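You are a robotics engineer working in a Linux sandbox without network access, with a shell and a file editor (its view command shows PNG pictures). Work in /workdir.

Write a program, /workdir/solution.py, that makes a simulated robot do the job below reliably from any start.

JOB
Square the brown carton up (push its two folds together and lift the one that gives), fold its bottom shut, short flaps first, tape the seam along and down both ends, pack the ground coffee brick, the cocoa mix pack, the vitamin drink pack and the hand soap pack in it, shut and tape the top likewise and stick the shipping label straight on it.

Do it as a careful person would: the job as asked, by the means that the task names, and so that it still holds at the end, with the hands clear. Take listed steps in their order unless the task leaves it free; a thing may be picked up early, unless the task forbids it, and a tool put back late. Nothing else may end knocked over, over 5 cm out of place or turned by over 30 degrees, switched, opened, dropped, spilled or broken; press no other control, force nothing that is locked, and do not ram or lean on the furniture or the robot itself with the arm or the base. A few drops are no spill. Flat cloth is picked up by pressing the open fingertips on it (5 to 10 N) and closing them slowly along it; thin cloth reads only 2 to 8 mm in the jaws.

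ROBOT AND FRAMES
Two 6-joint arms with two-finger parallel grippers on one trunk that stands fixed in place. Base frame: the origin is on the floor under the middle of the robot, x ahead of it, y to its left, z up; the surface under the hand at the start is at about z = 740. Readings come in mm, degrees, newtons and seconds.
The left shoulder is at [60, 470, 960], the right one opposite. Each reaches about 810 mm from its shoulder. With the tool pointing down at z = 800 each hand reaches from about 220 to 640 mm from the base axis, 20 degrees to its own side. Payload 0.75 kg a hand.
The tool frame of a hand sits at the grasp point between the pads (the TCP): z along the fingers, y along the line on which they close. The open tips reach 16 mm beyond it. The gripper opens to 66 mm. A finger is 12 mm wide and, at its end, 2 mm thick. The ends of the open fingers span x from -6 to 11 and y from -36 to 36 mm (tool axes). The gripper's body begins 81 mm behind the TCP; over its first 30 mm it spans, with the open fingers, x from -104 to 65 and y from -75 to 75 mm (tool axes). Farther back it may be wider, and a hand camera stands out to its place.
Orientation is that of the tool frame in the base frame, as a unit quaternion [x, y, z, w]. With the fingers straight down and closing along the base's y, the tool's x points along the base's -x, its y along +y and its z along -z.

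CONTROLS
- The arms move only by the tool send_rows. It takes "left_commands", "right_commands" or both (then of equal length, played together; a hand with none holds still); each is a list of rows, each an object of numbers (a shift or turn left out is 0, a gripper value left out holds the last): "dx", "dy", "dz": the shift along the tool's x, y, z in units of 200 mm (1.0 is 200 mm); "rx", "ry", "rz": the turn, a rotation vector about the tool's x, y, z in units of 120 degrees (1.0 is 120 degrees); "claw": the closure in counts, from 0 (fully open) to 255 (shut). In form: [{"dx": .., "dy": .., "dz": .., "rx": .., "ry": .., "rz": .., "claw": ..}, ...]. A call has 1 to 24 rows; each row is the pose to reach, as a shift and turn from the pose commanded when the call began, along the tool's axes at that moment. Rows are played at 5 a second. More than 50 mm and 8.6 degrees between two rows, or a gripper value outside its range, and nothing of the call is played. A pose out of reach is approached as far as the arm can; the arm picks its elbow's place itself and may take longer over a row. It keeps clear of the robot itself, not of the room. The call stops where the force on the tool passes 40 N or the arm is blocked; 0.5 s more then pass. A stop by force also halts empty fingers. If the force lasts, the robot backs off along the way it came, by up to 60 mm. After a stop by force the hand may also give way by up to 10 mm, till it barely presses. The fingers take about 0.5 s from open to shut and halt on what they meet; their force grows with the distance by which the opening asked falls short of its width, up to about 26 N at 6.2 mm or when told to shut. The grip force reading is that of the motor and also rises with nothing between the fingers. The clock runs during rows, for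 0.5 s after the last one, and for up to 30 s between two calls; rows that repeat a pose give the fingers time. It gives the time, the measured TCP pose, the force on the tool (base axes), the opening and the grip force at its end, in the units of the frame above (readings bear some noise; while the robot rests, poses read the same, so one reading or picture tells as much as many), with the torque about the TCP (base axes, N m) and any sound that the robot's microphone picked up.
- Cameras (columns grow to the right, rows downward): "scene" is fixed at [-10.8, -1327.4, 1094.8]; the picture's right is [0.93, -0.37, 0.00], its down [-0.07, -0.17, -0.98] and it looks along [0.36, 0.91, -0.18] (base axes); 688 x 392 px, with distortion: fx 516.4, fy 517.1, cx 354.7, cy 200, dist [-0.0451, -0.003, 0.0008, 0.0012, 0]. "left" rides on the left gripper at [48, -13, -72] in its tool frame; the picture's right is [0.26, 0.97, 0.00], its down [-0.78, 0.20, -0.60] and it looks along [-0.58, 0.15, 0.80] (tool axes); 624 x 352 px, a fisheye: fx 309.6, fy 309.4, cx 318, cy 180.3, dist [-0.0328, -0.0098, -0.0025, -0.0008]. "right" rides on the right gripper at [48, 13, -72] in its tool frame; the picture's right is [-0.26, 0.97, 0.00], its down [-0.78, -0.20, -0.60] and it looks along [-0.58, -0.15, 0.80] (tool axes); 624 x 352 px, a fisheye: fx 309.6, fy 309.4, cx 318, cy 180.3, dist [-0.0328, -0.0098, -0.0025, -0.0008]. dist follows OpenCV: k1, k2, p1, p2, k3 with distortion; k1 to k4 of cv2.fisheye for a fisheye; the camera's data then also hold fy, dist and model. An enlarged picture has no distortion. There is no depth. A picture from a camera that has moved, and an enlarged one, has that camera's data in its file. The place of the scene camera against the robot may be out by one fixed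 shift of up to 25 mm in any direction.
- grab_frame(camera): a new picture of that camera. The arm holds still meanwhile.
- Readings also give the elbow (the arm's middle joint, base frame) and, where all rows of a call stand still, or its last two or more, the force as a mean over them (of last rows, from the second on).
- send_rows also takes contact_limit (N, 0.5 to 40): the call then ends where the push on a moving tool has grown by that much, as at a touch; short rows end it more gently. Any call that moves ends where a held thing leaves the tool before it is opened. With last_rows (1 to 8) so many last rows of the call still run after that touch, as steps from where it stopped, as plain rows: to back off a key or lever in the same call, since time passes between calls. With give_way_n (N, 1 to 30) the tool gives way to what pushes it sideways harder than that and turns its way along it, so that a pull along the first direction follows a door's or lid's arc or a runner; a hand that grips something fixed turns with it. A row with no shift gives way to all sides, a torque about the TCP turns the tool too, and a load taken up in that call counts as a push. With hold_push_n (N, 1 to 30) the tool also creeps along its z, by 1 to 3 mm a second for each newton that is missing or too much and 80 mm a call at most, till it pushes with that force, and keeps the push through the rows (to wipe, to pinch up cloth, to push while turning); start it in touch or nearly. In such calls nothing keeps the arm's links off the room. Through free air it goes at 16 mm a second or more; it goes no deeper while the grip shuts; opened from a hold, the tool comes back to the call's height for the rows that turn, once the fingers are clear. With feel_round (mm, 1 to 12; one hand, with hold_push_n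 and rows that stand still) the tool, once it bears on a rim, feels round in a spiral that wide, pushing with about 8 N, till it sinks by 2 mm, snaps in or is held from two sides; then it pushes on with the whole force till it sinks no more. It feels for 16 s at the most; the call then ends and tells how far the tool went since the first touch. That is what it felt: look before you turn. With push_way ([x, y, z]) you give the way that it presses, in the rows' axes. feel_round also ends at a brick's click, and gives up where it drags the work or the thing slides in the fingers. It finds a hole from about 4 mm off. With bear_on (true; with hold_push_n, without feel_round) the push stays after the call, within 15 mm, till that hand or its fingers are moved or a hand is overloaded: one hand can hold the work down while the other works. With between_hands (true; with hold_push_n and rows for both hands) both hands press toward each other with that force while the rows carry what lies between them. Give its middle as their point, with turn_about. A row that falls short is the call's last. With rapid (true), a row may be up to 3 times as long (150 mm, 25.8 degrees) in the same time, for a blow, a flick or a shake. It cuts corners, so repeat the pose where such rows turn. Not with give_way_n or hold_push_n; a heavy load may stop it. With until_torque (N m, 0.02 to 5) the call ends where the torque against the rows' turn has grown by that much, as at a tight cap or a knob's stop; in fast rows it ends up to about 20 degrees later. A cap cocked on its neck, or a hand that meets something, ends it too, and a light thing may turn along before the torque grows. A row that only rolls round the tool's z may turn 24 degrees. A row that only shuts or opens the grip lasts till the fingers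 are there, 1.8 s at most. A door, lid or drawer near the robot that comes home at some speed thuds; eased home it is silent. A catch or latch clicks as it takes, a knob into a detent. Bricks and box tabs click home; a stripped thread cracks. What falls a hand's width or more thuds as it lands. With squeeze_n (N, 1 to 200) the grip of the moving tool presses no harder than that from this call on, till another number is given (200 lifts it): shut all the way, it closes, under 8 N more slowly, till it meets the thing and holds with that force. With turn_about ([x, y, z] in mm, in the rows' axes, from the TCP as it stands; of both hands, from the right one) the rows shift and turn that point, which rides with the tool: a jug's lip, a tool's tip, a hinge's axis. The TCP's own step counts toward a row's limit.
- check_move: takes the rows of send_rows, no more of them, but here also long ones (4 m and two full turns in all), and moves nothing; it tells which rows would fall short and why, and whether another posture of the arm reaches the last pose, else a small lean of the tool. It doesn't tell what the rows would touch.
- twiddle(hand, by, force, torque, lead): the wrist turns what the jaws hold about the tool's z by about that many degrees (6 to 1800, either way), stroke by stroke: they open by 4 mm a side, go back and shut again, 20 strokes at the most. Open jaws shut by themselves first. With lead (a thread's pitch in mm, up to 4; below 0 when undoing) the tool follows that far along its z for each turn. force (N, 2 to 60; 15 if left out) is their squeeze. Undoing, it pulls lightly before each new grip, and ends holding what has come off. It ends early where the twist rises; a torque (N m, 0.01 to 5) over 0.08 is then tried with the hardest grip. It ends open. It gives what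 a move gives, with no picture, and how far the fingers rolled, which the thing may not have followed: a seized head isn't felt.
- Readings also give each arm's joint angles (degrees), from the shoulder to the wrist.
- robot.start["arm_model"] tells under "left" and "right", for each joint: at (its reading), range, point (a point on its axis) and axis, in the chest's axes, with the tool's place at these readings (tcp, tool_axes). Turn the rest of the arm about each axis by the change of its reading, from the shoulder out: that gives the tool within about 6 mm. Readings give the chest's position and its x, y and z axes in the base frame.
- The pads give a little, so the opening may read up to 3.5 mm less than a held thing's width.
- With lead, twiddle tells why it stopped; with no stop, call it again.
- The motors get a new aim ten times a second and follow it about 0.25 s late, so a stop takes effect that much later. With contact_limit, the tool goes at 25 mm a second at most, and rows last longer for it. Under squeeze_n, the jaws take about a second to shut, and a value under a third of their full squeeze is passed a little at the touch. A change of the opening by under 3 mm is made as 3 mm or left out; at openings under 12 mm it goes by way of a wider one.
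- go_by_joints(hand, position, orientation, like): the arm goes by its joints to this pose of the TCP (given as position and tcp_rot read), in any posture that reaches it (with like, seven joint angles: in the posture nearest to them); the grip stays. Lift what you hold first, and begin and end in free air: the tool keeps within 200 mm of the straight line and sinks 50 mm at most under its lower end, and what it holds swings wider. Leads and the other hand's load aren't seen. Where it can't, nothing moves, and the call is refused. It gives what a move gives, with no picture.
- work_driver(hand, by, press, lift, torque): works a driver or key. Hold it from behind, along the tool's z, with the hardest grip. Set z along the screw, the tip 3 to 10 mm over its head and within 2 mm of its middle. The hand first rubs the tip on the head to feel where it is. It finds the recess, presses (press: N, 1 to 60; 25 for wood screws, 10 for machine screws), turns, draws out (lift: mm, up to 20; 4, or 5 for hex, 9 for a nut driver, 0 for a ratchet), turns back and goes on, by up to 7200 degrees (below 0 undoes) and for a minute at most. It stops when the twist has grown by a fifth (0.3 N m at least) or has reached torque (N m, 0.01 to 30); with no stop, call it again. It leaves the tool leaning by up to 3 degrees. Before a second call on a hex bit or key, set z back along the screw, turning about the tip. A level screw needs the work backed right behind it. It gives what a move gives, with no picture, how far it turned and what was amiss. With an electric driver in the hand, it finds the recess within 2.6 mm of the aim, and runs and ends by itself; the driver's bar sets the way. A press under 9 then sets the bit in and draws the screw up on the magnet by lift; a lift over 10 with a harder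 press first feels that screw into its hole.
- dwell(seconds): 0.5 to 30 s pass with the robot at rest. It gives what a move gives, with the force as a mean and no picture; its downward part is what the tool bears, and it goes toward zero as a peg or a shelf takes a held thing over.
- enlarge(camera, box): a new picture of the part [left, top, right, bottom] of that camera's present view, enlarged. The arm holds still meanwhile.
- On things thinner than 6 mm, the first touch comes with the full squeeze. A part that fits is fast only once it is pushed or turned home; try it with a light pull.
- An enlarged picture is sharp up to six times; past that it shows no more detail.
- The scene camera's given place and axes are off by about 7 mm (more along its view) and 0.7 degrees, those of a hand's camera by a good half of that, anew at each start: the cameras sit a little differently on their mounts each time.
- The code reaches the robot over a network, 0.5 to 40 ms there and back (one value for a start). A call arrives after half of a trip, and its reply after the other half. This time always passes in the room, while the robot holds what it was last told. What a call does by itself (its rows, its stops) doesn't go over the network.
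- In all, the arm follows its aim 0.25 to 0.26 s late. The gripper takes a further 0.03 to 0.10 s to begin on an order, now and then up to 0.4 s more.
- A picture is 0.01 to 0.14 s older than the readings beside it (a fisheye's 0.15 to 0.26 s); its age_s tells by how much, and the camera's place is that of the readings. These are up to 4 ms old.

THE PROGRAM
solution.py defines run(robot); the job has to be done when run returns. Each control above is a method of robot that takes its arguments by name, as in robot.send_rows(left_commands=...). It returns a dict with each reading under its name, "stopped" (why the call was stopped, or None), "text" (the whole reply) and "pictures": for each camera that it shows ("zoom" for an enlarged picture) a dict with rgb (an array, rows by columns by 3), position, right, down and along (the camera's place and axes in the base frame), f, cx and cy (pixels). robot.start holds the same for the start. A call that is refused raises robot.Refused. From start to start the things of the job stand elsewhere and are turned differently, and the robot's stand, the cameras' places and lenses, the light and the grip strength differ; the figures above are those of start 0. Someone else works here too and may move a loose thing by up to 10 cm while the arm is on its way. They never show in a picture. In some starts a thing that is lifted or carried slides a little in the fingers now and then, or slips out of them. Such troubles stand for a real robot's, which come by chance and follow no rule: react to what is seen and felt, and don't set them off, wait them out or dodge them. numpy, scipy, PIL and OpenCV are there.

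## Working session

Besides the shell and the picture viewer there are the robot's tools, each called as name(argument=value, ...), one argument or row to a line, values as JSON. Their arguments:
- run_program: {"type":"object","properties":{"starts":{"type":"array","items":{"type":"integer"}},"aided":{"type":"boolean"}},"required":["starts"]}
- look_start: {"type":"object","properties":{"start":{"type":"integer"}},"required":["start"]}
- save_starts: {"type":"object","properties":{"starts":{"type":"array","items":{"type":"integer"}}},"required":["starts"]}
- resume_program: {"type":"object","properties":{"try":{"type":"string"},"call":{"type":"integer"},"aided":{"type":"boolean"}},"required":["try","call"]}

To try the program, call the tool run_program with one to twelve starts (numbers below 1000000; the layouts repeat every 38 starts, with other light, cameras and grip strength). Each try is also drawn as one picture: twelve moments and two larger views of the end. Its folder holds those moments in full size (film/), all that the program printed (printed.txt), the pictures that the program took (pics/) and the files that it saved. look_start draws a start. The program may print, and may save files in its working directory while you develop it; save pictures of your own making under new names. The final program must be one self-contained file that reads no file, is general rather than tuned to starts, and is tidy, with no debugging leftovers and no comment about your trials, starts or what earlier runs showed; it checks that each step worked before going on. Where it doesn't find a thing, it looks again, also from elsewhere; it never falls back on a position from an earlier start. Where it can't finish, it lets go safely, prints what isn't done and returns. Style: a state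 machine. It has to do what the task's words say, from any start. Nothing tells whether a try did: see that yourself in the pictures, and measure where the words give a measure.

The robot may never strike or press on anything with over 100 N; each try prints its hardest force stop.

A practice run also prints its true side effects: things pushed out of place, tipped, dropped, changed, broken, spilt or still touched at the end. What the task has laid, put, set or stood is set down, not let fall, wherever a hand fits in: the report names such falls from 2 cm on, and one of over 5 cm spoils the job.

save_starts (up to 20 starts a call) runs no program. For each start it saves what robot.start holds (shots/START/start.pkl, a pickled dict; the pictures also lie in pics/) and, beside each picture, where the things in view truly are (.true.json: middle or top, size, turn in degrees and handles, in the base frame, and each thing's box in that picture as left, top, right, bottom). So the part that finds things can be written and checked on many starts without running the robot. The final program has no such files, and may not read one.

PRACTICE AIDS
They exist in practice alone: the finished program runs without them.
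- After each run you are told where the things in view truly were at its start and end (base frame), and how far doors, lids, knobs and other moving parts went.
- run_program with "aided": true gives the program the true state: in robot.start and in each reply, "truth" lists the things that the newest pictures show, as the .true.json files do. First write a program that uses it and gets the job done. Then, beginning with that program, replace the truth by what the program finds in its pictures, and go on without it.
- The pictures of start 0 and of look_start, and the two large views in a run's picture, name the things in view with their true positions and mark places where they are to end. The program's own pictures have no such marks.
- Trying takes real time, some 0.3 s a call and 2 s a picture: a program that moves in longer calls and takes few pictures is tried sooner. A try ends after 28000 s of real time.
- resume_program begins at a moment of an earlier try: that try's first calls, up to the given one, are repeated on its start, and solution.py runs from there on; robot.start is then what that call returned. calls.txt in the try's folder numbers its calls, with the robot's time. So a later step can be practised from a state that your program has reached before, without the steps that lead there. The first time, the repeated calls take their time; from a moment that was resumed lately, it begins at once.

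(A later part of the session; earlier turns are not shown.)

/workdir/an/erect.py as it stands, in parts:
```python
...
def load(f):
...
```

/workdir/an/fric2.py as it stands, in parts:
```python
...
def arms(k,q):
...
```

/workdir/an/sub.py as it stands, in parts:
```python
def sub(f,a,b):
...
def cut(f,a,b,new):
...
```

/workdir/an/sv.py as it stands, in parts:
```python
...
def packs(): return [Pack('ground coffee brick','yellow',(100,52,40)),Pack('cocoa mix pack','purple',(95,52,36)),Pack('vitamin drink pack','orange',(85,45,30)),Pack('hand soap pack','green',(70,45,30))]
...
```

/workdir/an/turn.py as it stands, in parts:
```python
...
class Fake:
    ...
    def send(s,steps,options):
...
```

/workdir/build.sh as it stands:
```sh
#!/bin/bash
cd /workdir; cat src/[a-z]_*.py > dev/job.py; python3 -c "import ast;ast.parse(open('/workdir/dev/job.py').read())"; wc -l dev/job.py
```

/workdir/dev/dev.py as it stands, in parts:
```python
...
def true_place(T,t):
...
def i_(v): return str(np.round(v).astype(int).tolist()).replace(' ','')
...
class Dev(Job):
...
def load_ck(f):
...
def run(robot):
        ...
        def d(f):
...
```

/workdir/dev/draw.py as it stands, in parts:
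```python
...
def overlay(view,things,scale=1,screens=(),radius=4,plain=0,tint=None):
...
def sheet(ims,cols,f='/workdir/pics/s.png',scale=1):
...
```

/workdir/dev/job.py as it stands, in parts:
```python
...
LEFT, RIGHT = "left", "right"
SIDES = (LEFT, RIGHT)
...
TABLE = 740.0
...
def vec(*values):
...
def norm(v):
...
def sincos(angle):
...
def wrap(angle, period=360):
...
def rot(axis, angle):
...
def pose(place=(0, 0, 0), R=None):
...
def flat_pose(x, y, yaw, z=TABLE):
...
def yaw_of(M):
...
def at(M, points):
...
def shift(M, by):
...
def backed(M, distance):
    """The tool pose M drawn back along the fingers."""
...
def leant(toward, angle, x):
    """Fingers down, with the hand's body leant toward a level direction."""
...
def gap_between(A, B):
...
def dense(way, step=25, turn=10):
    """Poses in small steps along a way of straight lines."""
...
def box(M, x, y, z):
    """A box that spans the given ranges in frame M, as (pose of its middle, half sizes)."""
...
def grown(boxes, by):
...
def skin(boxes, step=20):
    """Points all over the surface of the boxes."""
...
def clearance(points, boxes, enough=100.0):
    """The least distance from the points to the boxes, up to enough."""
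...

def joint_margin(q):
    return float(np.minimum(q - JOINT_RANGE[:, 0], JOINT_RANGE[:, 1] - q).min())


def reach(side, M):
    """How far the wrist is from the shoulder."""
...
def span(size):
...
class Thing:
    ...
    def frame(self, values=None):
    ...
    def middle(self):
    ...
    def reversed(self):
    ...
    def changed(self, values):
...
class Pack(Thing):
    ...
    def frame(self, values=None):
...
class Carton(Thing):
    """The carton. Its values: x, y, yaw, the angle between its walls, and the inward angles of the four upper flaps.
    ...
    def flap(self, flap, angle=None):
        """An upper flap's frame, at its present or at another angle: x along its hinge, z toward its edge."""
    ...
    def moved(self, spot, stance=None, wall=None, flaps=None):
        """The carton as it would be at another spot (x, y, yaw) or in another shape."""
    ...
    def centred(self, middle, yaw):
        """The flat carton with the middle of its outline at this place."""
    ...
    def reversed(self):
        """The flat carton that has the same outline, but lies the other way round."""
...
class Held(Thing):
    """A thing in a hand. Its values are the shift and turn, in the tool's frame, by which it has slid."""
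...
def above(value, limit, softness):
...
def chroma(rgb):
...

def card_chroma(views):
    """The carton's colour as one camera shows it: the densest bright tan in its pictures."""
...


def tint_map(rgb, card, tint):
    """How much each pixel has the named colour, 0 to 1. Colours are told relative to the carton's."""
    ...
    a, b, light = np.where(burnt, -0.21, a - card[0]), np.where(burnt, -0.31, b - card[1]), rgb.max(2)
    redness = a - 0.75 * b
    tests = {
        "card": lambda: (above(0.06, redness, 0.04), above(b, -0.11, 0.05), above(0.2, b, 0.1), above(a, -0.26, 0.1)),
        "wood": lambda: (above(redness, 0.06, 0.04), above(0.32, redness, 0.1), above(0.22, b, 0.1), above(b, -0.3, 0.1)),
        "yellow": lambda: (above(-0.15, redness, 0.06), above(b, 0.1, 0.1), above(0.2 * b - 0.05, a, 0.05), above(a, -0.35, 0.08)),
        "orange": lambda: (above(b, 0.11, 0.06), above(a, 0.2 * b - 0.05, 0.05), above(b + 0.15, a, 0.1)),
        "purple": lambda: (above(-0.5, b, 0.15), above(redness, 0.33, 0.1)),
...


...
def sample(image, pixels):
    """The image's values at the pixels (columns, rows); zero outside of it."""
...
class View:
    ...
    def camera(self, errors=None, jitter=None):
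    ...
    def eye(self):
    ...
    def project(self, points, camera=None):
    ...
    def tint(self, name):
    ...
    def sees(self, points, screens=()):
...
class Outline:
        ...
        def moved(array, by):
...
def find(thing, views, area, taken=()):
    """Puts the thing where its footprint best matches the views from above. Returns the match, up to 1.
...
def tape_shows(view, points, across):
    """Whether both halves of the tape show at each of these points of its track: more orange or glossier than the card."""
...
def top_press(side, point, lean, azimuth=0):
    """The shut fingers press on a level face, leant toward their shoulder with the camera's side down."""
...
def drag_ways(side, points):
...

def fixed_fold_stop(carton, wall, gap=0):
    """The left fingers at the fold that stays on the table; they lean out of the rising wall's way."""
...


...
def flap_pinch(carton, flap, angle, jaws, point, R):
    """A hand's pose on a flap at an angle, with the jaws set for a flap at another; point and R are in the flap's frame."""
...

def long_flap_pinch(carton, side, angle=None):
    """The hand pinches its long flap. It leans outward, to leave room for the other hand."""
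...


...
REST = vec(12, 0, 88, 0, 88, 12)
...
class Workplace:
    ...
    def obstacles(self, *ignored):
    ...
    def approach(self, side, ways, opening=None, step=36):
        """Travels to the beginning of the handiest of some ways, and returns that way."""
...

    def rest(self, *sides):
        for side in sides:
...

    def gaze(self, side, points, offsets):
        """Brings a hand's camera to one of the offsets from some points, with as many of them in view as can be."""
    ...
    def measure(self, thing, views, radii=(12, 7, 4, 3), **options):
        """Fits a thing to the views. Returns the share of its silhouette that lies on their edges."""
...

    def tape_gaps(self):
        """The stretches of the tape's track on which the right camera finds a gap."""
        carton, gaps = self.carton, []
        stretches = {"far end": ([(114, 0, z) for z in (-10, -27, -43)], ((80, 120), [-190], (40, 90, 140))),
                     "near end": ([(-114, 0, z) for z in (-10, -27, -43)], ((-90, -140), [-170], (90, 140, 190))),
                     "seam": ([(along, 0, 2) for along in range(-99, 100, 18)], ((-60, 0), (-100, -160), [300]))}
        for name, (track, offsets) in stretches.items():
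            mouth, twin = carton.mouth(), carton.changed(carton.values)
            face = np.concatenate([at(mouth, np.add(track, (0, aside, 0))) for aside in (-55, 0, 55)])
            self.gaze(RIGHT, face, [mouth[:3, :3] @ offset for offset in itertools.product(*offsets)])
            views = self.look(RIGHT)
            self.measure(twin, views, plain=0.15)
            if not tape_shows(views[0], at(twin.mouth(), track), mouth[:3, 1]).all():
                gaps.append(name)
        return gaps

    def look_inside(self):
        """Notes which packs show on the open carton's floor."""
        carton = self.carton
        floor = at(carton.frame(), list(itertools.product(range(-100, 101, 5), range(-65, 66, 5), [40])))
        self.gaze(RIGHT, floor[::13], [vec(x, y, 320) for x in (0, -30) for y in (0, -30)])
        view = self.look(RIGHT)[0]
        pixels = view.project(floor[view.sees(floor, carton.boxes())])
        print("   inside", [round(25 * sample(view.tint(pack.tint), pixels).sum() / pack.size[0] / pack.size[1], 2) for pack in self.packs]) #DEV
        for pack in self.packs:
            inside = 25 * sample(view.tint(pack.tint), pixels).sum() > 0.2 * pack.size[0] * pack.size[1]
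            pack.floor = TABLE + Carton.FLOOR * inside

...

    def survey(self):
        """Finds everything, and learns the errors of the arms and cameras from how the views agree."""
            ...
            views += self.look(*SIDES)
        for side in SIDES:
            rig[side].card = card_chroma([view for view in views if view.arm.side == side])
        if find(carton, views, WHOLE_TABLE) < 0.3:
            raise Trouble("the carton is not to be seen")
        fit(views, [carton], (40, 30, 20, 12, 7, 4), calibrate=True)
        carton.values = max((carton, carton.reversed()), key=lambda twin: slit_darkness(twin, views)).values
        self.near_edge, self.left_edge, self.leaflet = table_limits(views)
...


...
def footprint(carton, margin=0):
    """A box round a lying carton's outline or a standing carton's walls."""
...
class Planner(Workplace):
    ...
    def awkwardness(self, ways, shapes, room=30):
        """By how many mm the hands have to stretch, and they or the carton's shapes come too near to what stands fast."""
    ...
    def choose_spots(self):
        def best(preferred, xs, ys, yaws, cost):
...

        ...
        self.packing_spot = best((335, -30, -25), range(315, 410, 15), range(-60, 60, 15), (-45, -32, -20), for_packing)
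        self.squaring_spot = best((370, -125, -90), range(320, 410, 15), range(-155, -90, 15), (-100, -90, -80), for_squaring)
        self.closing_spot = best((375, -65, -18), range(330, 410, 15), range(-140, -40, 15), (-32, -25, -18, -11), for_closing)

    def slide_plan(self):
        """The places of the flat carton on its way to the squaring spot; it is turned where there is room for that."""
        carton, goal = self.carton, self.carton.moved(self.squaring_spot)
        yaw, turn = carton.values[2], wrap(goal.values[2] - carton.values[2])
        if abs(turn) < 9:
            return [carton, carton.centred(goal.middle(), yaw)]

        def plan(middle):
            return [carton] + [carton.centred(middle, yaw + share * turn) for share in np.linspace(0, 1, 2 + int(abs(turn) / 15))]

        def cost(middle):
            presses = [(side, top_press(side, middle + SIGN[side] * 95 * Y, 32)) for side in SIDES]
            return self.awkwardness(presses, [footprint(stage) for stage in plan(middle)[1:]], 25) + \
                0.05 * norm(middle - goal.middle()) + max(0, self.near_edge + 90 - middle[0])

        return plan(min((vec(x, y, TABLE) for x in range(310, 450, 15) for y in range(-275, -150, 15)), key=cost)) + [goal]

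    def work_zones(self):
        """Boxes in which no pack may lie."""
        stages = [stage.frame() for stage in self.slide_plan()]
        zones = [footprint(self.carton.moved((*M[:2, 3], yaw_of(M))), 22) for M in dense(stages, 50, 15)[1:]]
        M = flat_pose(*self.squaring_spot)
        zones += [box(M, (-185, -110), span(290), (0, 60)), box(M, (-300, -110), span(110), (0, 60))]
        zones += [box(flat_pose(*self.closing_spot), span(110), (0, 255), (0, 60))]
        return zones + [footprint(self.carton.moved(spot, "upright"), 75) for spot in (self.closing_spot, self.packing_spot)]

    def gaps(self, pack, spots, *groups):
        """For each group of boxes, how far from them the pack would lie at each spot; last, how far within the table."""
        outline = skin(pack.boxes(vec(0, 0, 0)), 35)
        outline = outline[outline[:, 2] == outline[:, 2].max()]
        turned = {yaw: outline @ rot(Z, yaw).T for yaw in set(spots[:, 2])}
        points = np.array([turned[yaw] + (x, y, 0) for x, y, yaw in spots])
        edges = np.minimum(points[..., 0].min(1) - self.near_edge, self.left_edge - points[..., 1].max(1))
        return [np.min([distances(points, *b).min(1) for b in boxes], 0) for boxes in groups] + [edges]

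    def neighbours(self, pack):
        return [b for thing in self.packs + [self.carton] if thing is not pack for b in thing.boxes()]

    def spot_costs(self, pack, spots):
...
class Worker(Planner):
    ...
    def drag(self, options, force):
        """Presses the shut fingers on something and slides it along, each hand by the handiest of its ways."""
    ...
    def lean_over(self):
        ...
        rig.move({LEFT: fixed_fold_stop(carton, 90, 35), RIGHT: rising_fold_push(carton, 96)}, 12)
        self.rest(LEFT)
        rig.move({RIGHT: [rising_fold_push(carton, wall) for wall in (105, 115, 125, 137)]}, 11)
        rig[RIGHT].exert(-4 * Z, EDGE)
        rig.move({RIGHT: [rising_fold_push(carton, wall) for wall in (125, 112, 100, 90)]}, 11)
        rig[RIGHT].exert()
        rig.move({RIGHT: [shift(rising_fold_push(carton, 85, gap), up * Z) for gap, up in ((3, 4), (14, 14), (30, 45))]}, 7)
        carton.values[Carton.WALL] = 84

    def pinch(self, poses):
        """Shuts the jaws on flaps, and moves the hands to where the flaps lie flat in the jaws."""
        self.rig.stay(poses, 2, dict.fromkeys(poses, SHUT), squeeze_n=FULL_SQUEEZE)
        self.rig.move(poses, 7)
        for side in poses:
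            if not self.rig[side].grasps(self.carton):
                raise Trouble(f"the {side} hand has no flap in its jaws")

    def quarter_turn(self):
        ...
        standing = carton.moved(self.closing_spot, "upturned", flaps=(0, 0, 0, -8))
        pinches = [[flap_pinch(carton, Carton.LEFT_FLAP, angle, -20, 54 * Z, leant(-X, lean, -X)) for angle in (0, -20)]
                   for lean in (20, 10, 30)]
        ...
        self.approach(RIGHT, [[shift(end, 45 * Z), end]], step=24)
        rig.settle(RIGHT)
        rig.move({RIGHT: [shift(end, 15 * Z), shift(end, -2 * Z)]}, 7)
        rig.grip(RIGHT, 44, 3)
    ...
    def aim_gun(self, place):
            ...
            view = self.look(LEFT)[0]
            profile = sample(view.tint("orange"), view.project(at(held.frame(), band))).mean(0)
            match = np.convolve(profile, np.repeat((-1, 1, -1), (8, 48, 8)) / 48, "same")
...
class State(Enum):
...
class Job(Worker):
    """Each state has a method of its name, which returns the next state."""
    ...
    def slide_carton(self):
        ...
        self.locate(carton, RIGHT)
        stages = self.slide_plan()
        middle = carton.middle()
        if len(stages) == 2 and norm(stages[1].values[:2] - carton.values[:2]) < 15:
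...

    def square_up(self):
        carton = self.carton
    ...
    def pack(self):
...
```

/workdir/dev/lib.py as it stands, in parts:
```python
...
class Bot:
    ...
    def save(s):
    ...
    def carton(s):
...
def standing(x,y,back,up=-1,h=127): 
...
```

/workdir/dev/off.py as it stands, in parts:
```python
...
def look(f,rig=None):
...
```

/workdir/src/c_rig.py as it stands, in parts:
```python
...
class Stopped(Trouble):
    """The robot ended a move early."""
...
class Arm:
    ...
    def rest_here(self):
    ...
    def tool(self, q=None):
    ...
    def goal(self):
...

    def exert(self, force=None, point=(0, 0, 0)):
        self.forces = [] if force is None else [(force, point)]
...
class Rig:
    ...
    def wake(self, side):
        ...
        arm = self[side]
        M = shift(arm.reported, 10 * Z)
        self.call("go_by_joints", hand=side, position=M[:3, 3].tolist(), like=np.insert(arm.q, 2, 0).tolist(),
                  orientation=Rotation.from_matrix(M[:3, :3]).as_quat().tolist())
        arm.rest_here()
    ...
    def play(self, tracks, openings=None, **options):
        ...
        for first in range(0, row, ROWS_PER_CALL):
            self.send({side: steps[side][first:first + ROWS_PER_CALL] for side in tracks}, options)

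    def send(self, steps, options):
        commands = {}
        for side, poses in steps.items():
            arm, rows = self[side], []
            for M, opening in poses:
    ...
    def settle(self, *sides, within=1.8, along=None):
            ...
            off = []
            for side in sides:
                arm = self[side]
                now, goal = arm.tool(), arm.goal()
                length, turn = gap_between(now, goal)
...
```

```bash
cd /workdir && cat an/sub.py && python3 - <<'E'
import sys; sys.path.insert(0,'an')
from sub import *
sub('a','''def joint_margin(q):
    return float(np.minimum(q - JOINT_RANGE[:, 0], JOINT_RANGE[:, 1] - q).min())
''','''def joint_margin(q):
    """By about how many degrees the joints stay within their ranges, and the wrist in front of the shoulder."""
    ahead = (rot(Y, q[1]) @ UPPER_ARM)[0] + FOREARM * sincos(q[1] + q[2])[0]
    return min(np.minimum(q - JOINT_RANGE[:, 0], JOINT_RANGE[:, 1] - q).min(), (ahead - 60) / 4)
''')
sub('c','''            self.send({side: steps[side][first:first + ROWS_PER_CALL] for side in tracks}, options)
''','''            self.send({side: steps[side][first:first + ROWS_PER_CALL] for side in tracks}, options)
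        for side in tracks:
            if self[side].astray():
                self.wake(side)
                raise Stopped(f"the {side} arm is not where it was sent")
''')
sub('c','''    def exert(self''','''    def astray(self):
        return np.abs(self.q - self.goal_q).max() > 45 or np.greater(gap_between(self.tool(), self.goal()), (90, 25)).any()

    def exert(self''')
sub('c','''        M = shift(arm.reported, 10 * Z)
        self.call(''','''        M = shift(arm.reported, 10 * Z)
        arm.rest_here()
        self.call(''')
sub('e','''def long_flap_pinch(''','''def quarter_turn_way(carton, standing, lean, rise):
    """The right hand comes to the lying tube's upper bottom flap, lifts it by rise and stands it up.

    The tube's long side stays level, so that its weight does not twist it in the jaws.
    """
    straight, bent = (flap_pinch(carton, Carton.LEFT_FLAP, angle, -20, 54 * Z, leant(-X, lean, -X)) for angle in (0, -20))
    end = standing.flap(Carton.RIGHT_FLAP, -10) @ inv(carton.flap(Carton.LEFT_FLAP, -20)) @ bent
    grip, corners = inv(standing.frame()) @ end, at(inv(end), skin(standing.boxes(), 500))
    lying = bent @ inv(grip)
    spin, tip = wrap(standing.values[2] - yaw_of(lying)), math.degrees(math.atan2(lying[2, 1], lying[2, 2]))
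    way = [shift(backed(straight, 48), 8 * Z), backed(straight, 30), straight, bent]
    for t in np.linspace(0, 1, 11):
        M = pose(bent[:3, 3] + t * (end - bent)[:3, 3], rot(Z, yaw_of(lying) + t * spin) @ rot(X, (1 - t) * tip) @ grip[:3, :3])
        way.append(shift(M, (TABLE + rise - at(M, corners)[:, 2].min()) * Z))
    return way + [end]


def long_flap_pinch(''')
cut('h','''        pinches = [[flap_pinch(''','''        rig.settle(RIGHT)
        rig.move({RIGHT: [shift(end, 15''','''        self.rest(LEFT)
        for rise in (55, 125):
            ways = [quarter_turn_way(carton, standing, lean, rise) for lean in (20, 10, 30)]
            outline = at(inv(ways[0][-1]), skin(standing.boxes(), 40))
            if min(clearance(at(M, outline), self.obstacles(carton)[2:], 30) for M in ways[0][5:-1]) > 20:
                break
        way = self.approach(RIGHT, ways, 50)
        end = way[-1]
        rig.move({RIGHT: way[1:3]}, 12)
        self.pinch({RIGHT: way[3]})
        carton.stance, carton.values = standing.stance, standing.values
        arm.held = Held(carton, arm, inv(end) @ carton.frame())
        rig.move({RIGHT: way[4]}, 12)
        rig.move({RIGHT: way[5:-1] + [shift(end, 45 * Z)]}, 24, 5)
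''')
E
python3 - <<'E'
import sys; sys.path.insert(0,'/workdir/dev')
from off import *
import subprocess
print(subprocess.run("grep -n -A12 'PACK' /workdir/runs/090_start13/out.txt | grep -E 'inside|PACK' | head -20; ls /workdir/runs/090_start13/looks | awk '$0>\"0660\" && $0<\"0775\"' | tr '\n' ' '",shell=True,capture_output=True,text=True).stdout)
E
```

```text
def sub(f,a,b):
    f='/workdir/src/'+[x for x in __import__('os').listdir('/workdir/src') if x.startswith(f)][0]
    s=open(f).read(); assert s.count(a)==1,(f,a,s.count(a)); open(f,'w').write(s.replace(a,b))
def cut(f,a,b,new):
    f='/workdir/src/'+[x for x in __import__('os').listdir('/workdir/src') if x.startswith(f)][0]
    s=open(f).read(); assert s.count(a)==1,(f,a,s.count(a)); i=s.index(a); j=s.index(b,i+1) if b else len(s); open(f,'w').write(s[:i]+new+s[j:])
154:667 t=1172 PACK
156-   inside [np.float32(0.0), np.float32(0.0), np.float32(0.44), np.float32(0.0)]
159:701 t=1224 PACK
161-   inside [np.float32(0.81), np.float32(0.0), np.float32(1.37), np.float32(0.0)]
164:731 t=1269 PACK
166-   inside [np.float32(0.79), np.float32(0.9), np.float32(0.86), np.float32(0.0)]
169:760 t=1313 PACK
171-   inside [np.float32(0.83), np.float32(0.93), np.float32(0.74), np.float32(0.94)]
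0670.pkl 0673.pkl 0676.pkl 0680.pkl 0693.pkl 0704.pkl 0707.pkl 0710.pkl 0714.pkl 0723.pkl 0734.pkl 0737.pkl 0740.pkl 0744.pkl 0754.pkl 0763.pkl 0766.pkl 0769.pkl 0773.pkl 
```

```bash
cd /workdir && ./build.sh; python3 - <<'E'
import sys; sys.path.insert(0,'/workdir/dev')
from off import *
ims=[]
for f,t in (('090_start13/looks/0676','orange'),('090_start13/looks/0710','orange'),('090_start2/looks/0088','yellow')):
    j,T,V=look(f'runs/{f}.pkl'); v=V[0]; print(v.arm.side,v.arm.card)
    ims+=[v.rgb.clip(0,255).astype(np.uint8),overlay(v,[j.packs[0]] if t=='yellow' else [],tint=t)]
sheet(ims,2)
E
grep -n "see ground" runs/090_start2/out.txt | head -20
```

```text
2530 dev/job.py
right (np.float64(0.21250000000000002), np.float64(0.30749999999999994))
right (np.float64(0.21250000000000002), np.float64(0.30749999999999994))
left (np.float64(0.08750000000000001), np.float64(0.2375))
15:  88 see ground BAD 25/68 [334,-88,156] by [-1,1,0] err[-2,3,0]
17:  91 see ground BAD 25/60 [335,-88,156] by [-1,0,1] err[-1,3,0]
18:  94 see ground BAD 17/40 [336,-89,156] by [3,-1,1] err[0,2,0]
19:  97 see ground BAD 10/30 [341,-92,156] by [8,-6,1] err[5,-1,0]
20:  103 see ground 17/35 [337,-91,154] by [3,-3,-1] err[1,0,-2]
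21:  106 see ground BAD 23/67 [335,-88,157] by [-2,3,3] err[-1,3,1]
23:  109 see ground 48/48 [336,-88,156] by [1,-1,1] err[0,3,0]
24:  112 see ground BAD 27/68 [333,-88,156] by [-2,1,0] err[-3,3,0]
26:  115 see ground BAD 25/60 [335,-87,156] by [-1,0,1] err[-1,4,0]
27:  118 see ground BAD 17/40 [335,-89,156] by [2,-2,1] err[-1,2,0]
28:  121 see ground BAD 11/30 [340,-91,156] by [6,-5,1] err[4,0,0]
29:  127 see ground 17/34 [336,-92,154] by [2,-4,-1] err[0,-1,-2]
30:  130 see ground BAD 24/68 [334,-88,156] by [-2,4,2] err[-2,3,0]
32:  133 see ground 39/48 [336,-89,156] by [2,-1,1] err[0,2,0]
33:  136 see ground 32/70 [334,-88,156] by [-1,1,0] err[-2,3,0]
34:  143 see ground 35/49 [-1,0,2,-1,0,1] by [-1,0,2,-1,0,1] err[1,3,-2]
36:  152 see ground BAD 9/52 [637,219,-180] by [1,-6,0] err[-4,-2,0]
37:  155 see ground BAD 12/38 [664,213,-180] by [13,-11,0] err[23,-8,0]
41:  174 see ground BAD 20/58 [637,218,-177] by [1,-10,3] err[-4,-3,3]
42:  177 see ground BAD 9/38 [666,217,-184] by [8,-8,-4] err[25,-4,-4]
```

View /workdir/pics/s.png

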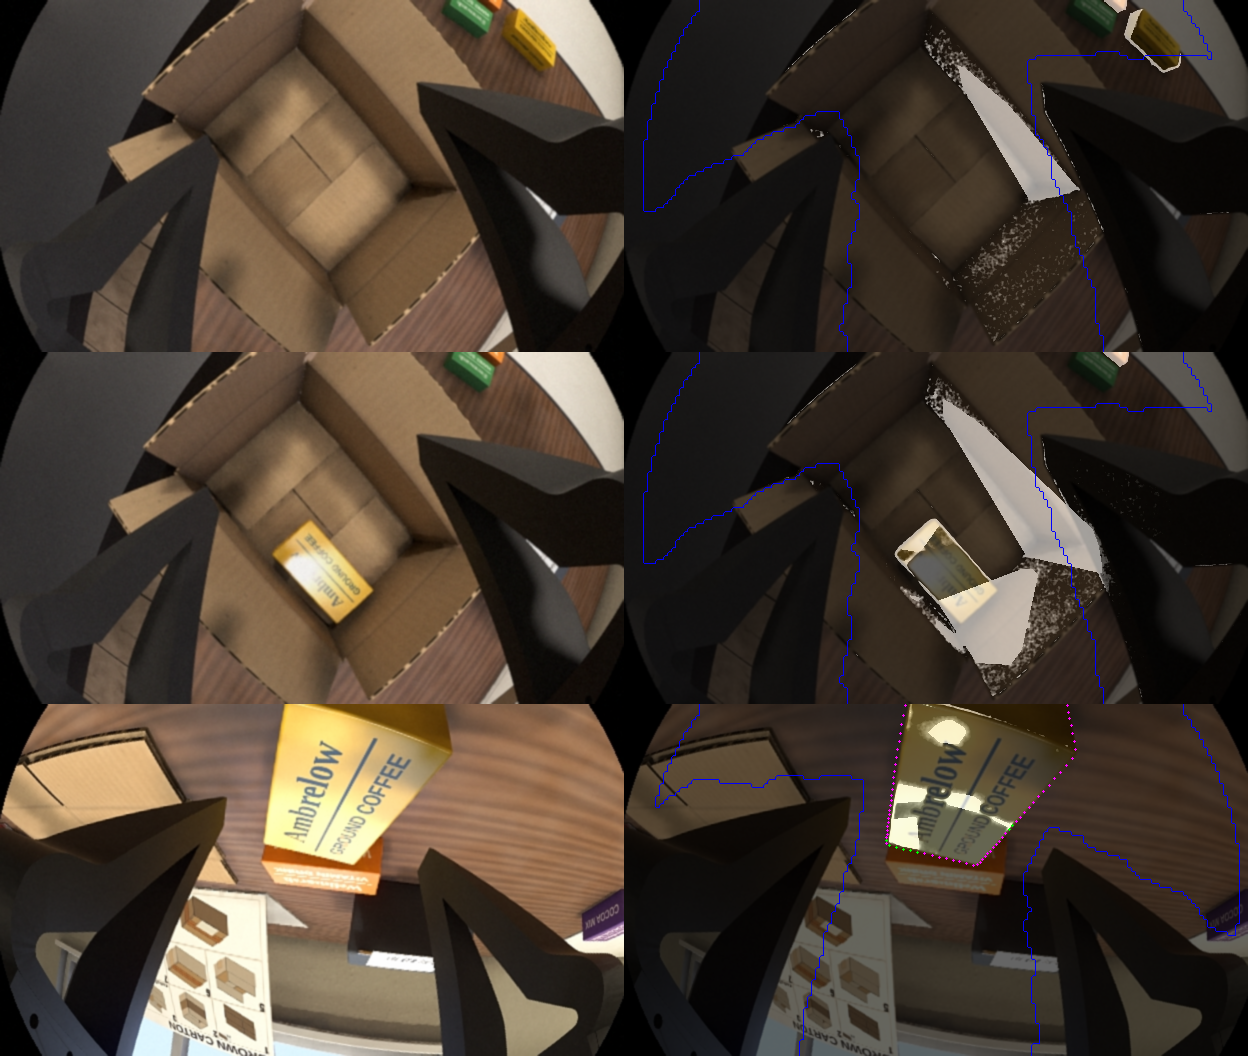

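```bash
cd /workdir && cat > an/col.py <<'E'
import sys; sys.path.insert(0,'/workdir/dev')
from off import *
from multiprocessing import Pool
def faces(M,half,n=7):
    g=np.linspace(-.75,.75,n); P=[]
    for k in range(3):
        for s in (-1,1):
            p=np.zeros((n*n,3)); u,v=np.meshgrid(g,g); p[:,(k+1)%3]=u.ravel(); p[:,(k+2)%3]=v.ravel(); p[:,k]=s*1.01; P.append(p*half)
    return at(M,np.concatenate(P))
def one(d):
    out=[]; F=sorted(glob.glob(d+'/looks/*.pkl')); 
    ck=sorted(glob.glob(d+'/ck*/*MAKE_ROOM*'))
    if not ck or int(os.path.basename(F[0])[:4])>10: return out
    j0=pickle.load(open(ck[0],'rb'))[0]
    for i,f in enumerate(F):
        try: j,T,V=look(f)
        except Exception as e: continue
        early=int(os.path.basename(f)[:4])<int(os.path.basename(ck[0])[:4])
        if early:
            for k in SIDES: j.rig[k].errors=j0.rig[k].errors; j.rig[k].card=j0.rig[k].card
            j.packs=j0.packs; j.carton=j0.carton; j.gun=j0.gun; j.feeder=j0.feeder
        if any(a.held for a in j.rig.arms.values()): continue
        things=j.packs+[j.carton,j.gun,j.feeder]; scr=[b for t in things for b in t.boxes()]
        for v in V:
            for t in j.packs+[j.carton]:
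                if t is not j.carton and (t.name not in T or norm(true_place(T,t)[:2]-t.values[:2])>8): continue
                if t is j.carton and t.stance=='flat' and norm(true_place(T,t)[:2]-t.values[:2])>12: continue
                if t is j.carton and t.stance!='flat' and not (getattr(j,'state',None) and j.state.name=='PACK'): continue
                P=np.concatenate([faces(M,h,7 if t is not j.carton else 4) for M,h in t.boxes()]); P=P[P[:,2]>TABLE+3]
                if t is j.carton: 
                    P=np.concatenate([at(M,np.array(list(itertools.product(np.linspace(-.75,.75,4),[-1.2,1.2],np.linspace(-.6,.6,4))))*h) for M,h in t.boxes()]); P=P[P[:,2]>TABLE+3]
                P=P[v.sees(P,scr)&(np.linalg.norm(P-v.eye(),axis=1)<480)]
                if len(P): out.append((d[-10:],v.arm.side,t.tint,v.arm.card,sample(v.rgb,v.project(P))))
            P=np.c_[np.random.uniform(290,640,60),np.random.uniform(-600,250,60),np.full(60,TABLE)]
            P=P[v.sees(P,grown(scr,15))&(np.linalg.norm(P-v.eye(),axis=1)<550)]
            if len(P): out.append((d[-10:],v.arm.side,'wood',v.arm.card,sample(v.rgb,v.project(P))))
    return out
if __name__=='__main__':
    D=[d for d in sorted(glob.glob('runs/*')) if glob.glob(d+'/looks/*.pkl')]
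    R=sum(Pool(4).map(one,D),[]); pickle.dump(R,open('an/col.pkl','wb'))
    keys=sorted({(r[0],r[1]) for r in R})
    for k in keys:
        o=f'{k[0]} {k[1][0]} '; rr=[r for r in R if r[:2]==k]; o+='%.2f,%.2f '%rr[0][3]
        for t in ('card','wood','yellow','orange'):
            c=[r[4] for r in rr if r[2]==t]
            if c: c=np.concatenate(c); a,b=chroma(c); o+=f'| {t[0]} {np.median(a):.2f},{np.median(b):.2f} L{np.median(c.max(1)):.0f} '
        print(o)
E
python3 an/col.py; nproc
```

```text
059_start0 l 0.25,0.35 | c 0.25,0.35 L175 | w 0.33,0.25 L124 
059_start0 r 0.21,0.28 | c 0.21,0.29 L187 | w 0.26,0.13 L126 
059_start2 l 0.09,0.24 | c 0.20,0.33 L249 | w 0.27,0.23 L155 | y 0.28,0.84 L181 | o 0.51,0.61 L174 
059_start2 r 0.18,0.32 | c 0.19,0.32 L222 | w 0.22,0.20 L160 | y 0.21,0.70 L150 | o 0.51,0.62 L164 
059_start4 l 0.22,0.34 | c 0.22,0.34 L171 | w 0.27,0.20 L106 | y 0.26,1.22 L135 | o 0.59,0.73 L97 
059_start4 r 0.19,0.33 | c 0.19,0.33 L192 | w 0.24,0.19 L131 | y 0.27,0.85 L142 | o 0.61,0.78 L103 
084_start0 l 0.25,0.35 | c 0.25,0.34 L179 | w 0.32,0.25 L119 
084_start0 r 0.21,0.28 | c 0.21,0.29 L185 | w 0.24,0.10 L131 
084_start3 l 0.25,0.31 | c 0.25,0.31 L201 | w 0.31,0.19 L128 | y 0.27,0.94 L163 | o 0.69,0.86 L146 
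084_start3 r 0.26,0.34 | c 0.27,0.35 L212 | w 0.31,0.21 L150 | y 0.31,1.11 L182 | o 0.58,0.68 L176 
084_start5 l 0.22,0.33 | c 0.22,0.34 L226 | w 0.27,0.21 L163 | y 0.29,0.89 L174 | o 0.51,0.63 L183 
084_start5 r 0.19,0.31 | c 0.19,0.32 L224 | w 0.25,0.20 L154 | y 0.28,0.71 L155 | o 0.62,0.74 L158 
090_start0 l 0.25,0.35 | c 0.25,0.35 L177 | w 0.33,0.25 L121 
090_start0 r 0.21,0.28 | c 0.21,0.29 L182 | w 0.24,0.12 L114 
090_start2 l 0.09,0.24 | c 0.20,0.33 L241 | w 0.26,0.22 L152 | y 0.33,1.14 L166 | o 0.55,0.67 L176 
090_start2 r 0.18,0.32 | c 0.19,0.32 L218 | w 0.25,0.22 L146 | y 0.22,0.69 L151 | o 0.51,0.63 L165 
090_start5 l 0.22,0.33 | c 0.22,0.33 L227 | w 0.28,0.22 L151 | y 0.27,0.97 L172 | o 0.59,0.68 L174 
090_start5 r 0.19,0.31 | c 0.19,0.31 L227 | w 0.25,0.19 L153 | y 0.28,0.70 L154 | o 0.61,0.73 L159 
59_start13 l 0.23,0.32 | c 0.23,0.32 L237 | w 0.29,0.21 L156 | y 0.34,1.11 L189 | o 0.61,0.71 L170 
59_start13 r 0.21,0.31 | c 0.22,0.31 L218 | w 0.27,0.20 L149 | y 0.26,0.60 L157 | o 0.71,0.91 L152 
84_start13 l 0.23,0.32 | c 0.23,0.31 L226 | w 0.30,0.22 L141 | y 0.34,1.12 L193 | o 0.61,0.73 L176 
84_start13 r 0.21,0.31 | c 0.22,0.31 L220 | w 0.27,0.18 L153 | y 0.21,0.78 L182 | o 0.60,0.74 L144 
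90_start13 l 0.23,0.31 | c 0.23,0.31 L226 | w 0.31,0.21 L146 | y 0.33,1.11 L174 | o 0.62,0.79 L158 
90_start13 r 0.21,0.31 | c 0.22,0.31 L151 | w 0.25,0.17 L154 | y 0.20,0.68 L186 | o 0.71,0.91 L142 
2
```

```bash
cd /workdir && cat > an/col2.py <<'E'
import sys; sys.path.insert(0,'/workdir/dev')
from off import *
R=pickle.load(open('an/col.pkl','rb'))
card={}
for k in {(r[0],r[1]) for r in R}:
    c=np.concatenate([r[4] for r in R if r[:2]==k and r[2]=='card']); c=c[(c.max(1)<245)&(c.max(1)>120)]; card[k]=[np.median(x) for x in chroma(c)]
S={}
for t in ('card','wood','yellow','orange','purple','green'):
    S[t]=np.concatenate([np.c_[np.column_stack(chroma(r[4]))-card[r[:2]],r[4].max(1)] for r in R if r[2]==t]); print(t,len(S[t]))
im=np.full((800,1100,3),255,np.uint8); px=lambda a,b:(int(550+a*450),int(520-b*330))
for x in np.arange(-1.2,1.21,.1): cv2.line(im,px(x,-1),px(x,2),(225,)*3 if abs(x)>.01 else (0,0,0))
for y in np.arange(-.9,1.61,.1): cv2.line(im,px(-2,y),px(2,y),(225,)*3 if abs(y)>.01 else (0,0,0))
for t,c in (('yellow',(200,190,0)),('orange',(255,90,0)),('purple',(140,0,200)),('green',(0,160,0)),('wood',(0,0,255)),('card',(0,0,0))):
    s=S[t]; s=s[s[:,2]>35]
    for a,b,l in s[np.random.permutation(len(s))[:7000]]: x,y=px(a,b); im[y:y+1+(t!='card'),x:x+1]=c
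Image.fromarray(im).save('pics/s.png')
E
python3 an/col2.py
```

```text
card 11651
wood 3336
yellow 13517
orange 14145
purple 10679
green 9337
```

View /workdir/pics/s.png

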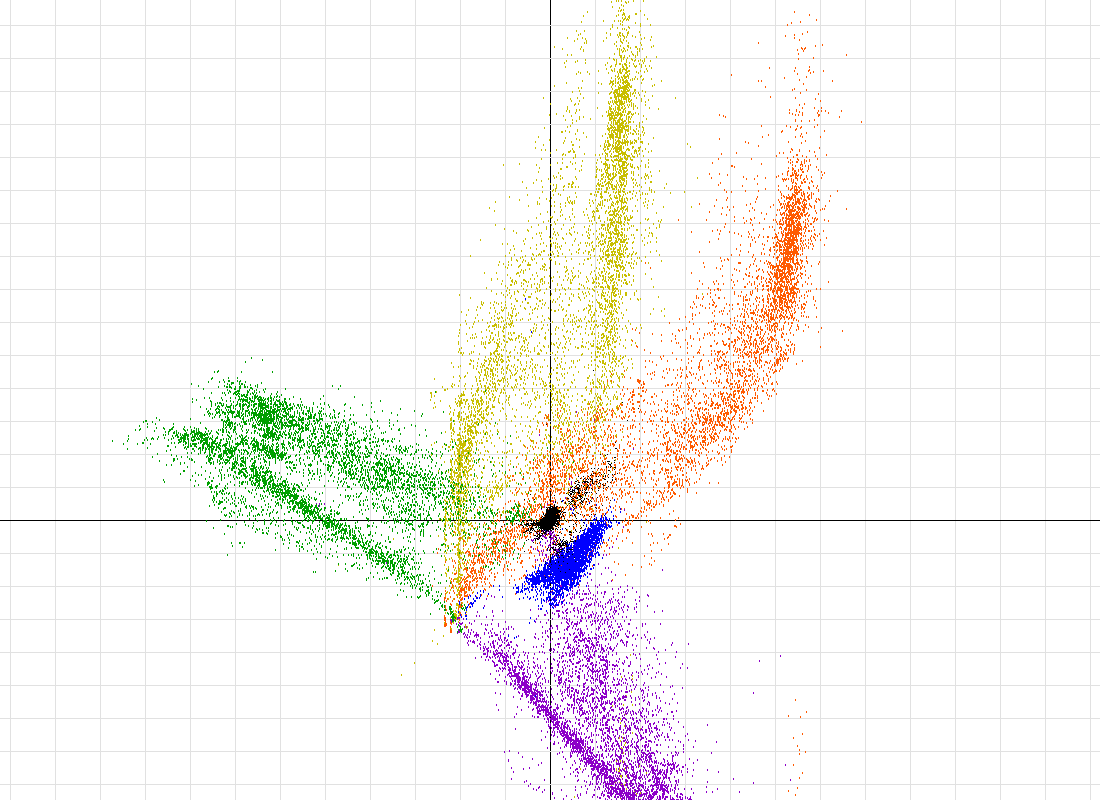

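```bash
cd /workdir && python3 - <<'E'
import sys; sys.path.insert(0,'an')
from sub import *
cut('d','def card_chroma(views):','def tint_map(','''def card_chroma(views, carton=None):
    """The carton's colour as one camera shows it: the densest bright tan in its pictures, or on the flat carton."""
    rgb = np.concatenate([view.rgb.reshape(-1, 3) for view in views])
    if carton:
        points = at(carton.frame(), list(itertools.product(range(-100, 251, 5), range(-115, 116, 5), [10])))
        rgb = np.concatenate([sample(view.rgb, view.project(points[view.sees(points)])) for view in views])
    rgb = rgb[(rgb[:, 0] > 110) & (rgb[:, 0] < 248)]
    counts, a_bins, b_bins = np.histogram2d(*chroma(rgb), (40, 36), ((0.13, 0.33), (0.26, 0.44)), weights=rgb[:, 1] ** 2)
    i, j = np.unravel_index(cv2.GaussianBlur(counts, (0, 0), 1.5).argmax(), counts.shape)
    return (a_bins[i] + 0.0025, b_bins[j] + 0.0025) if counts.any() else views[0].arm.card


''')
sub('d','''    redness = a - 0.75 * b
''','''    redness = a - 0.75 * b
    border = 0.2 * b + 0.17 - 0.22 * above(rgb[..., 0], 243, 10)    # of yellow and orange; glare cuts the red off
''')
sub('d','''above(b, 0.1, 0.1), above(0.2 * b - 0.05, a, 0.05), above(a, -0.35, 0.08)),
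        "orange": lambda: (above(b, 0.11, 0.06), above(a, 0.2 * b - 0.05, 0.05), above(b + 0.15, a, 0.1)),''',
'''above(b, 0.1, 0.1), above(border, a, 0.05), above(a, -0.28, 0.08)),
        "orange": lambda: (above(b, 0.11, 0.06), above(a, border, 0.05), above(b + 0.22, a, 0.1)),
        "tape": lambda: (above(b, 0.11, 0.06), above(a, 0.2 * b - 0.05, 0.05), above(b + 0.15, a, 0.1)),''')
sub('h','view.tint("orange")','view.tint("tape")')
sub('f','''        for side in SIDES:
            rig[side].card = card_chroma([view for view in views if view.arm.side == side])
        if find(''','''        self.learn_colours(views)
        if find(''')
sub('f','''        carton.values = max((carton, carton.reversed())''','''        self.learn_colours(views, carton)
        carton.values = max((carton, carton.reversed())''')
sub('f','''    def survey(self):''','''    def learn_colours(self, views, carton=None):
        for arm in self.rig.arms.values():
            arm.card = card_chroma([view for view in views if view.arm is arm], carton)
        for view in views:
            view.tints.clear()

    def survey(self):''')
E
./build.sh; cat > an/packfit.py <<'E'
import sys; sys.path.insert(0,'/workdir/dev')
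from off import *
for d in sys.argv[1:]:
    F=sorted(glob.glob(f'runs/{d}/looks/*.pkl')); ck=sorted(glob.glob(f'runs/{d}/ck*/*MAKE_ROOM*'))[0]; j0=pickle.load(open(ck,'rb'))[0]
    j,T,V=survey(d)
    for k in SIDES: j.rig[k].errors=j0.rig[k].errors
    c1={k:j.rig[k].card for k in SIDES}; card={k:card_chroma([v for v in V if v.arm.side==k],j0.carton) for k in SIDES}
    print(d,*['%.2f,%.2f'%x for x in (*c1.values(),*card.values())]); o={}
    for f in F[8:]:
        j,T,V=look(f); v=V[0]
        for k in SIDES: j.rig[k].card=card[k]
        if j.state.name=='PACK' and v.arm.side==RIGHT and v.eye()[2]<1080 and abs(v.camera()[2,2])>.9:
            floor = at(j.carton.frame(), list(itertools.product(range(-100, 101, 5), range(-65, 66, 5), [40]))); px=v.project(floor[v.sees(floor, j.carton.boxes())])
            print('  inside',np.round([25*sample(v.tint(p.tint),px).sum()/p.size[0]/p.size[1] for p in j.packs],1))
        if v.arm.side!=LEFT or j.state.name not in('MAKE_ROOM','PACK'): continue
        h=j.rig[LEFT].held
        if h: t=h; t.values[:]=0
        else:
            t=min(j.packs,key=lambda p:norm(v.project(vec(*true_place(T,p)[:2],770))-v.middle)+norm(v.eye()[:2]-true_place(T,p)[:2])); t.values=true_place(T,t)+(3,-3,2)
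        s=Job.measure(j,t,V); o.setdefault(t.tint,[]).append(('h' if h else '')+'%.0f'%(100*s))
    for k in o: print('  ',k,*o[k])
E
python3 an/packfit.py 090_start2 090_start13 090_start5 084_start3 059_start4
```

```text
2539 dev/job.py
090_start2 0.20,0.33 0.18,0.32 0.20,0.34 0.18,0.32
   purple 55 88 84 100 h100 98 68 0 96 0 100
   green 98 h98 100
   yellow 67 98 98 100 96 92 59 83 73 98 98 100 100 83 58 100 61 h91 98 100 100 92 100 84
   orange 96 88 94 98 h59 58 47 95
090_start13 0.23,0.31 0.21,0.31 0.24,0.32 0.21,0.30
   yellow 99 h92 87 52 h63
   purple 90 h97 71 77 h98
   orange 83 h100 98
   green 30 h88
090_start5 0.22,0.33 0.19,0.31 0.22,0.33 0.19,0.31
   yellow 96 100 98 100 98 h64 100
   orange 93 h85 100
084_start3 0.25,0.31 0.26,0.34 0.25,0.31 0.26,0.34Traceback (most recent call last):
  File "/workdir/an/packfit.py", line 20, in <module>
    s=Job.measure(j,t,V); o.setdefault(t.tint,[]).append(('h' if h else '')+'%.0f'%(100*s))
  File "/workdir/dev/job.py", line 1508, in measure
    screens = [b for o in self.things() if o.name != thing.name and o in self.seen for b in o.boxes()]
                          ~~~~~~~~~~~^^
  File "/workdir/dev/job.py", line 1463, in things
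    return [self.carton, self.gun, self.feeder] + [pack for pack in self.packs if not pack.packed()]
                                                                                      ~~~~~~~~~~~^^
TypeError: 'bool' object is not callable
```

```bash
cd /workdir && python3 - <<'E'
import sys; sys.path.insert(0,'an')
from sub import *
sub('f','''        for pack in self.packs:
            inside = 25''','''        for pack in (pack for pack in self.packs if not pack.sure):
            inside = 25''')
sub('f','''        print("   inside", [round(25 * sample(view.tint(pack.tint), pixels).sum() / pack.size[0] / pack.size[1], 2) for pack in self.packs]) #DEV''',
'''        print("   inside", np.round([25 * sample(view.tint(pack.tint), pixels).sum() / pack.size[0] / pack.size[1] for pack in self.packs], 1)) #DEV''')
cut('f','    def tape_gaps(self):','    def look_inside','''    def tape_gaps(self):
        """The stretches of the tape's track on which the right camera finds a gap, also from a second side."""
        carton, gaps = self.carton, []
        far, near = ([(end, 0, z) for z in (-10, -27, -43)] for end in (114, -114))
        stretches = {"far end": (far, ((80, 120), [-190], (40, 90, 140)), ((60, 110), [-120], (170, 220))),
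                     "near end": (near, ((-90, -140), [-170], (90, 140, 190)), ((-80, -130), (-40, 40), (200, 250))),
                     "seam": ([(along, 0, 2) for along in range(-99, 100, 18)],
                              ((-60, 0), (-100, -160), [300]), ((-150, 120), (0, -60), [260]))}
        for name, (track, *viewpoints) in stretches.items():
            mouth, shown = carton.mouth(), np.zeros(len(track), bool)
            face = np.concatenate([at(mouth, np.add(track, (0, aside, 0))) for aside in (-55, 0, 55)])
            for offsets in viewpoints:
                self.gaze(RIGHT, face, [mouth[:3, :3] @ offset for offset in itertools.product(*offsets)])
                views, twin = self.look(RIGHT), carton.changed(carton.values)
                self.measure(twin, views, plain=0.15)
                shown |= tape_shows(views[0], at(twin.mouth(), track), mouth[:3, 1])
                if shown.all():
                    break
            else:
                gaps.append(name)
        return gaps

''')
cut('g','    def slide_plan(self):','    def gaps(self','''    def slide_plan(self):
        """The flat carton's stages: where it lies, shifted to where there is room, turned there, at the squaring spot."""
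        carton, goal, fixtures = self.carton, self.carton.moved(self.squaring_spot), self.fixtures()[1:]
        here, yaw, outline = carton.middle(), carton.values[2], skin([box(np.eye(4), (-110, 260), span(254), (5, 5))], 25)
        outline = outline[(np.abs(outline[:, :2] - (75, 0)) > (180, 120)).any(1)]

        def room(*stages):
            points = np.concatenate([at(M, outline) for M in dense([stage.frame() for stage in stages], 40, 8)])
            return clearance(points, fixtures, 24)

        turn = wrap(goal.values[2] - yaw)
        if abs(turn) < 4 or abs(turn) < 10 and room(carton.centred(goal.middle(), yaw)) > min(room(goal), 24) - 8:
            turn, goal = 0, carton.centred(goal.middle(), yaw)

        def plan(middle):
            return [carton, carton.centred(middle, yaw), carton.centred(middle, yaw + turn), goal]

        def cost(middle):
            stages = plan(middle)
            turning = [carton.centred(middle, yaw + share * turn) for share in np.linspace(0, 1, 2 + int(abs(turn) / 25))]
            presses = [(side, top_press(side, at(stage.frame(), point), 32)) for stage in turning[::len(turning) - 1]
                       for side, point in turning_points(stages[1], stages[2]).items()]
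            lacks = (min(room(carton), 24) - room(*stages[:2]), 24 - room(*turning), min(room(goal), 24) - room(*stages[2:]))
            return 4 * np.maximum(lacks, 0).sum() + (self.awkwardness(presses, []) / 2 + 12 * (norm(middle - here) > 1) if turn else 0) + \\
                0.05 * norm(middle - goal.middle()) + max(0, self.near_edge + 80 - middle[0])

        return plan(min([here, goal.middle()] + [vec(x, y, TABLE) for x in range(290, 450, 20) for y in range(-330, -140, 20)], key=cost))

    def work_zones(self):
        """Boxes in which no pack may lie."""
        stages = [stage.frame() for stage in self.slide_plan()]
        zones = [footprint(self.carton.moved((*M[:2, 3], yaw_of(M))), 22) for M in dense(stages, 50, 15)[1:]]
        M = flat_pose(*self.squaring_spot)
        zones += [box(M, (-185, -110), span(290), (0, 60)), box(M, (-300, -110), span(110), (0, 60))]
        zones += [box(flat_pose(*self.closing_spot), span(110), (0, 255), (0, 60))]
        return zones + [footprint(self.carton.moved(spot, "upright"), 75) for spot in (self.closing_spot, self.packing_spot)]

''')
sub('e','''def fixed_fold_stop(''','''def turning_points(first, last):
    """Where the hands press to turn the flat carton, in its frame: the left near its rim, the right beside it."""
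    across = rot(Z, -first.values[2] - wrap(last.values[2] - first.values[2]) / 2) @ Y
    left = vec(Carton.WIDTH / 2, 0, 8) + across / (np.abs(across[:2]) / (150, 98)).max()
    return {LEFT: left, RIGHT: left - 190 * across}


def fixed_fold_stop(''')
cut('i','''        stages = self.slide_plan()
''','''    def square_up''','''        _, shifted, turned, goal = self.slide_plan()
        turn, far = wrap(turned.values[2] - carton.values[2]), norm(shifted.middle() - carton.middle()) > 30
        if abs(turn) < 1 and norm(goal.middle() - carton.middle()) < 12:
            return State.SQUARE_UP
        if abs(turn) < 1 or far:
            stages, points = [carton, shifted] + [goal] * (abs(turn) < 1), {RIGHT: vec(10, 0, 8)}
        else:
            angles = np.linspace(0, np.clip(turn, -65, 65), 6)[1:]
            stages = [carton] + [carton.centred(shifted.middle(), carton.values[2] + angle) for angle in angles]
            points = turning_points(carton, stages[-1])
        self.drag({side: drag_ways(side, [at(stage.frame(), point) for stage in stages]) for side, point in points.items()}, 8)
        carton.values = stages[-1].values
        self.rest(LEFT)
        return State.SLIDE_CARTON

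''')
sub('g','''        self.squaring_spot = best((370, -125, -90), range(320, 410, 15), range(-155, -90, 15), (-100, -90, -80), for_squaring)''',
'''        self.squaring_spot = best((370, -125, -90), range(305, 410, 15), range(-170, -90, 15), (-100, -90, -80), for_squaring)''')
sub('h','''    def rest(''','''    def rest(''') if False else None
sub('f','''        for side in sides:
            self.rig.travel(side, REST, self.obstacles())''','''        for side in sides:
            if np.abs(self.rig[side].goal_q - REST).max() > 1:
                self.rig.travel(side, REST, self.obstacles())''')
E
./build.sh; python3 - <<'E'
import sys; sys.path.insert(0,'dev')
from off import *
for f in ('0676','0710','0740','0769'):
    j,T,V=look(f'runs/090_start13/looks/{f}.pkl'); v=V[0]
    floor = at(j.carton.frame(), list(itertools.product(range(-100, 101, 5), range(-65, 66, 5), [40]))); px=v.project(floor[v.sees(floor, j.carton.boxes())])
    print('  inside',np.round([25*sample(v.tint(p.tint),px).sum()/p.size[0]/p.size[1] for p in j.packs],2))
for d in ('090_start5','090_start13','090_start2','090_start0'):
    f=sorted(glob.glob(f'runs/{d}/ck/*MAKE_ROOM*'))[0]; j,T=dev.load_ck(f); t=time.time(); j.choose_spots(); t1=time.time(); P=j.slide_plan(); t2=time.time()
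    print(d,i_(j.squaring_spot),'%.1f %.1f'%(t1-t,t2-t1),[i_(s.values[:3]) for s in P],[round(clearance(skin([footprint(s)],15)*(1,1,0)+745*Z,j.fixtures()[1:])) for s in P],[round(reach(k,top_press(k,at(s.frame(),p),32))) for s in P[1:3] for k,p in turning_points(*P[1:3]).items()])
E
```

```text
2562 dev/job.py
  inside [0. 0. 0. 0.]
  inside [1.1 0.  0.  0. ]
  inside [1.1 0.9 0.  0. ]
  inside [1.1 0.9 0.  0.9]
090_start5 [365,-125,-90] 6.1 0.6 ['[410,-76,-67]', '[410,-76,-67]', '[439,-70,-90]', '[365,-125,-90]'] [100, 100, 70, 71] [475, 376, 513, 364]
090_start13 [365,-125,-90] 6.1 0.8 ['[381,-201,24]', '[321,-180,24]', '[390,-75,-90]', '[365,-125,-90]'] [17, 38, 33, 43] [496, 374, 595, 282]
090_start2 [335,-95,-90] 6.1 0.8 ['[405,-324,-102]', '[326,-177,-102]', '[310,-175,-90]', '[335,-95,-90]'] [60, 24, 61, 36] [522, 200, 509, 206]
090_start0 [335,-170,-90] 6.3 0.4 ['[412,-230,-90]', '[335,-170,-90]', '[335,-170,-90]', '[335,-170,-90]'] [57, 41, 41, 41] [522, 226, 522, 226]
```

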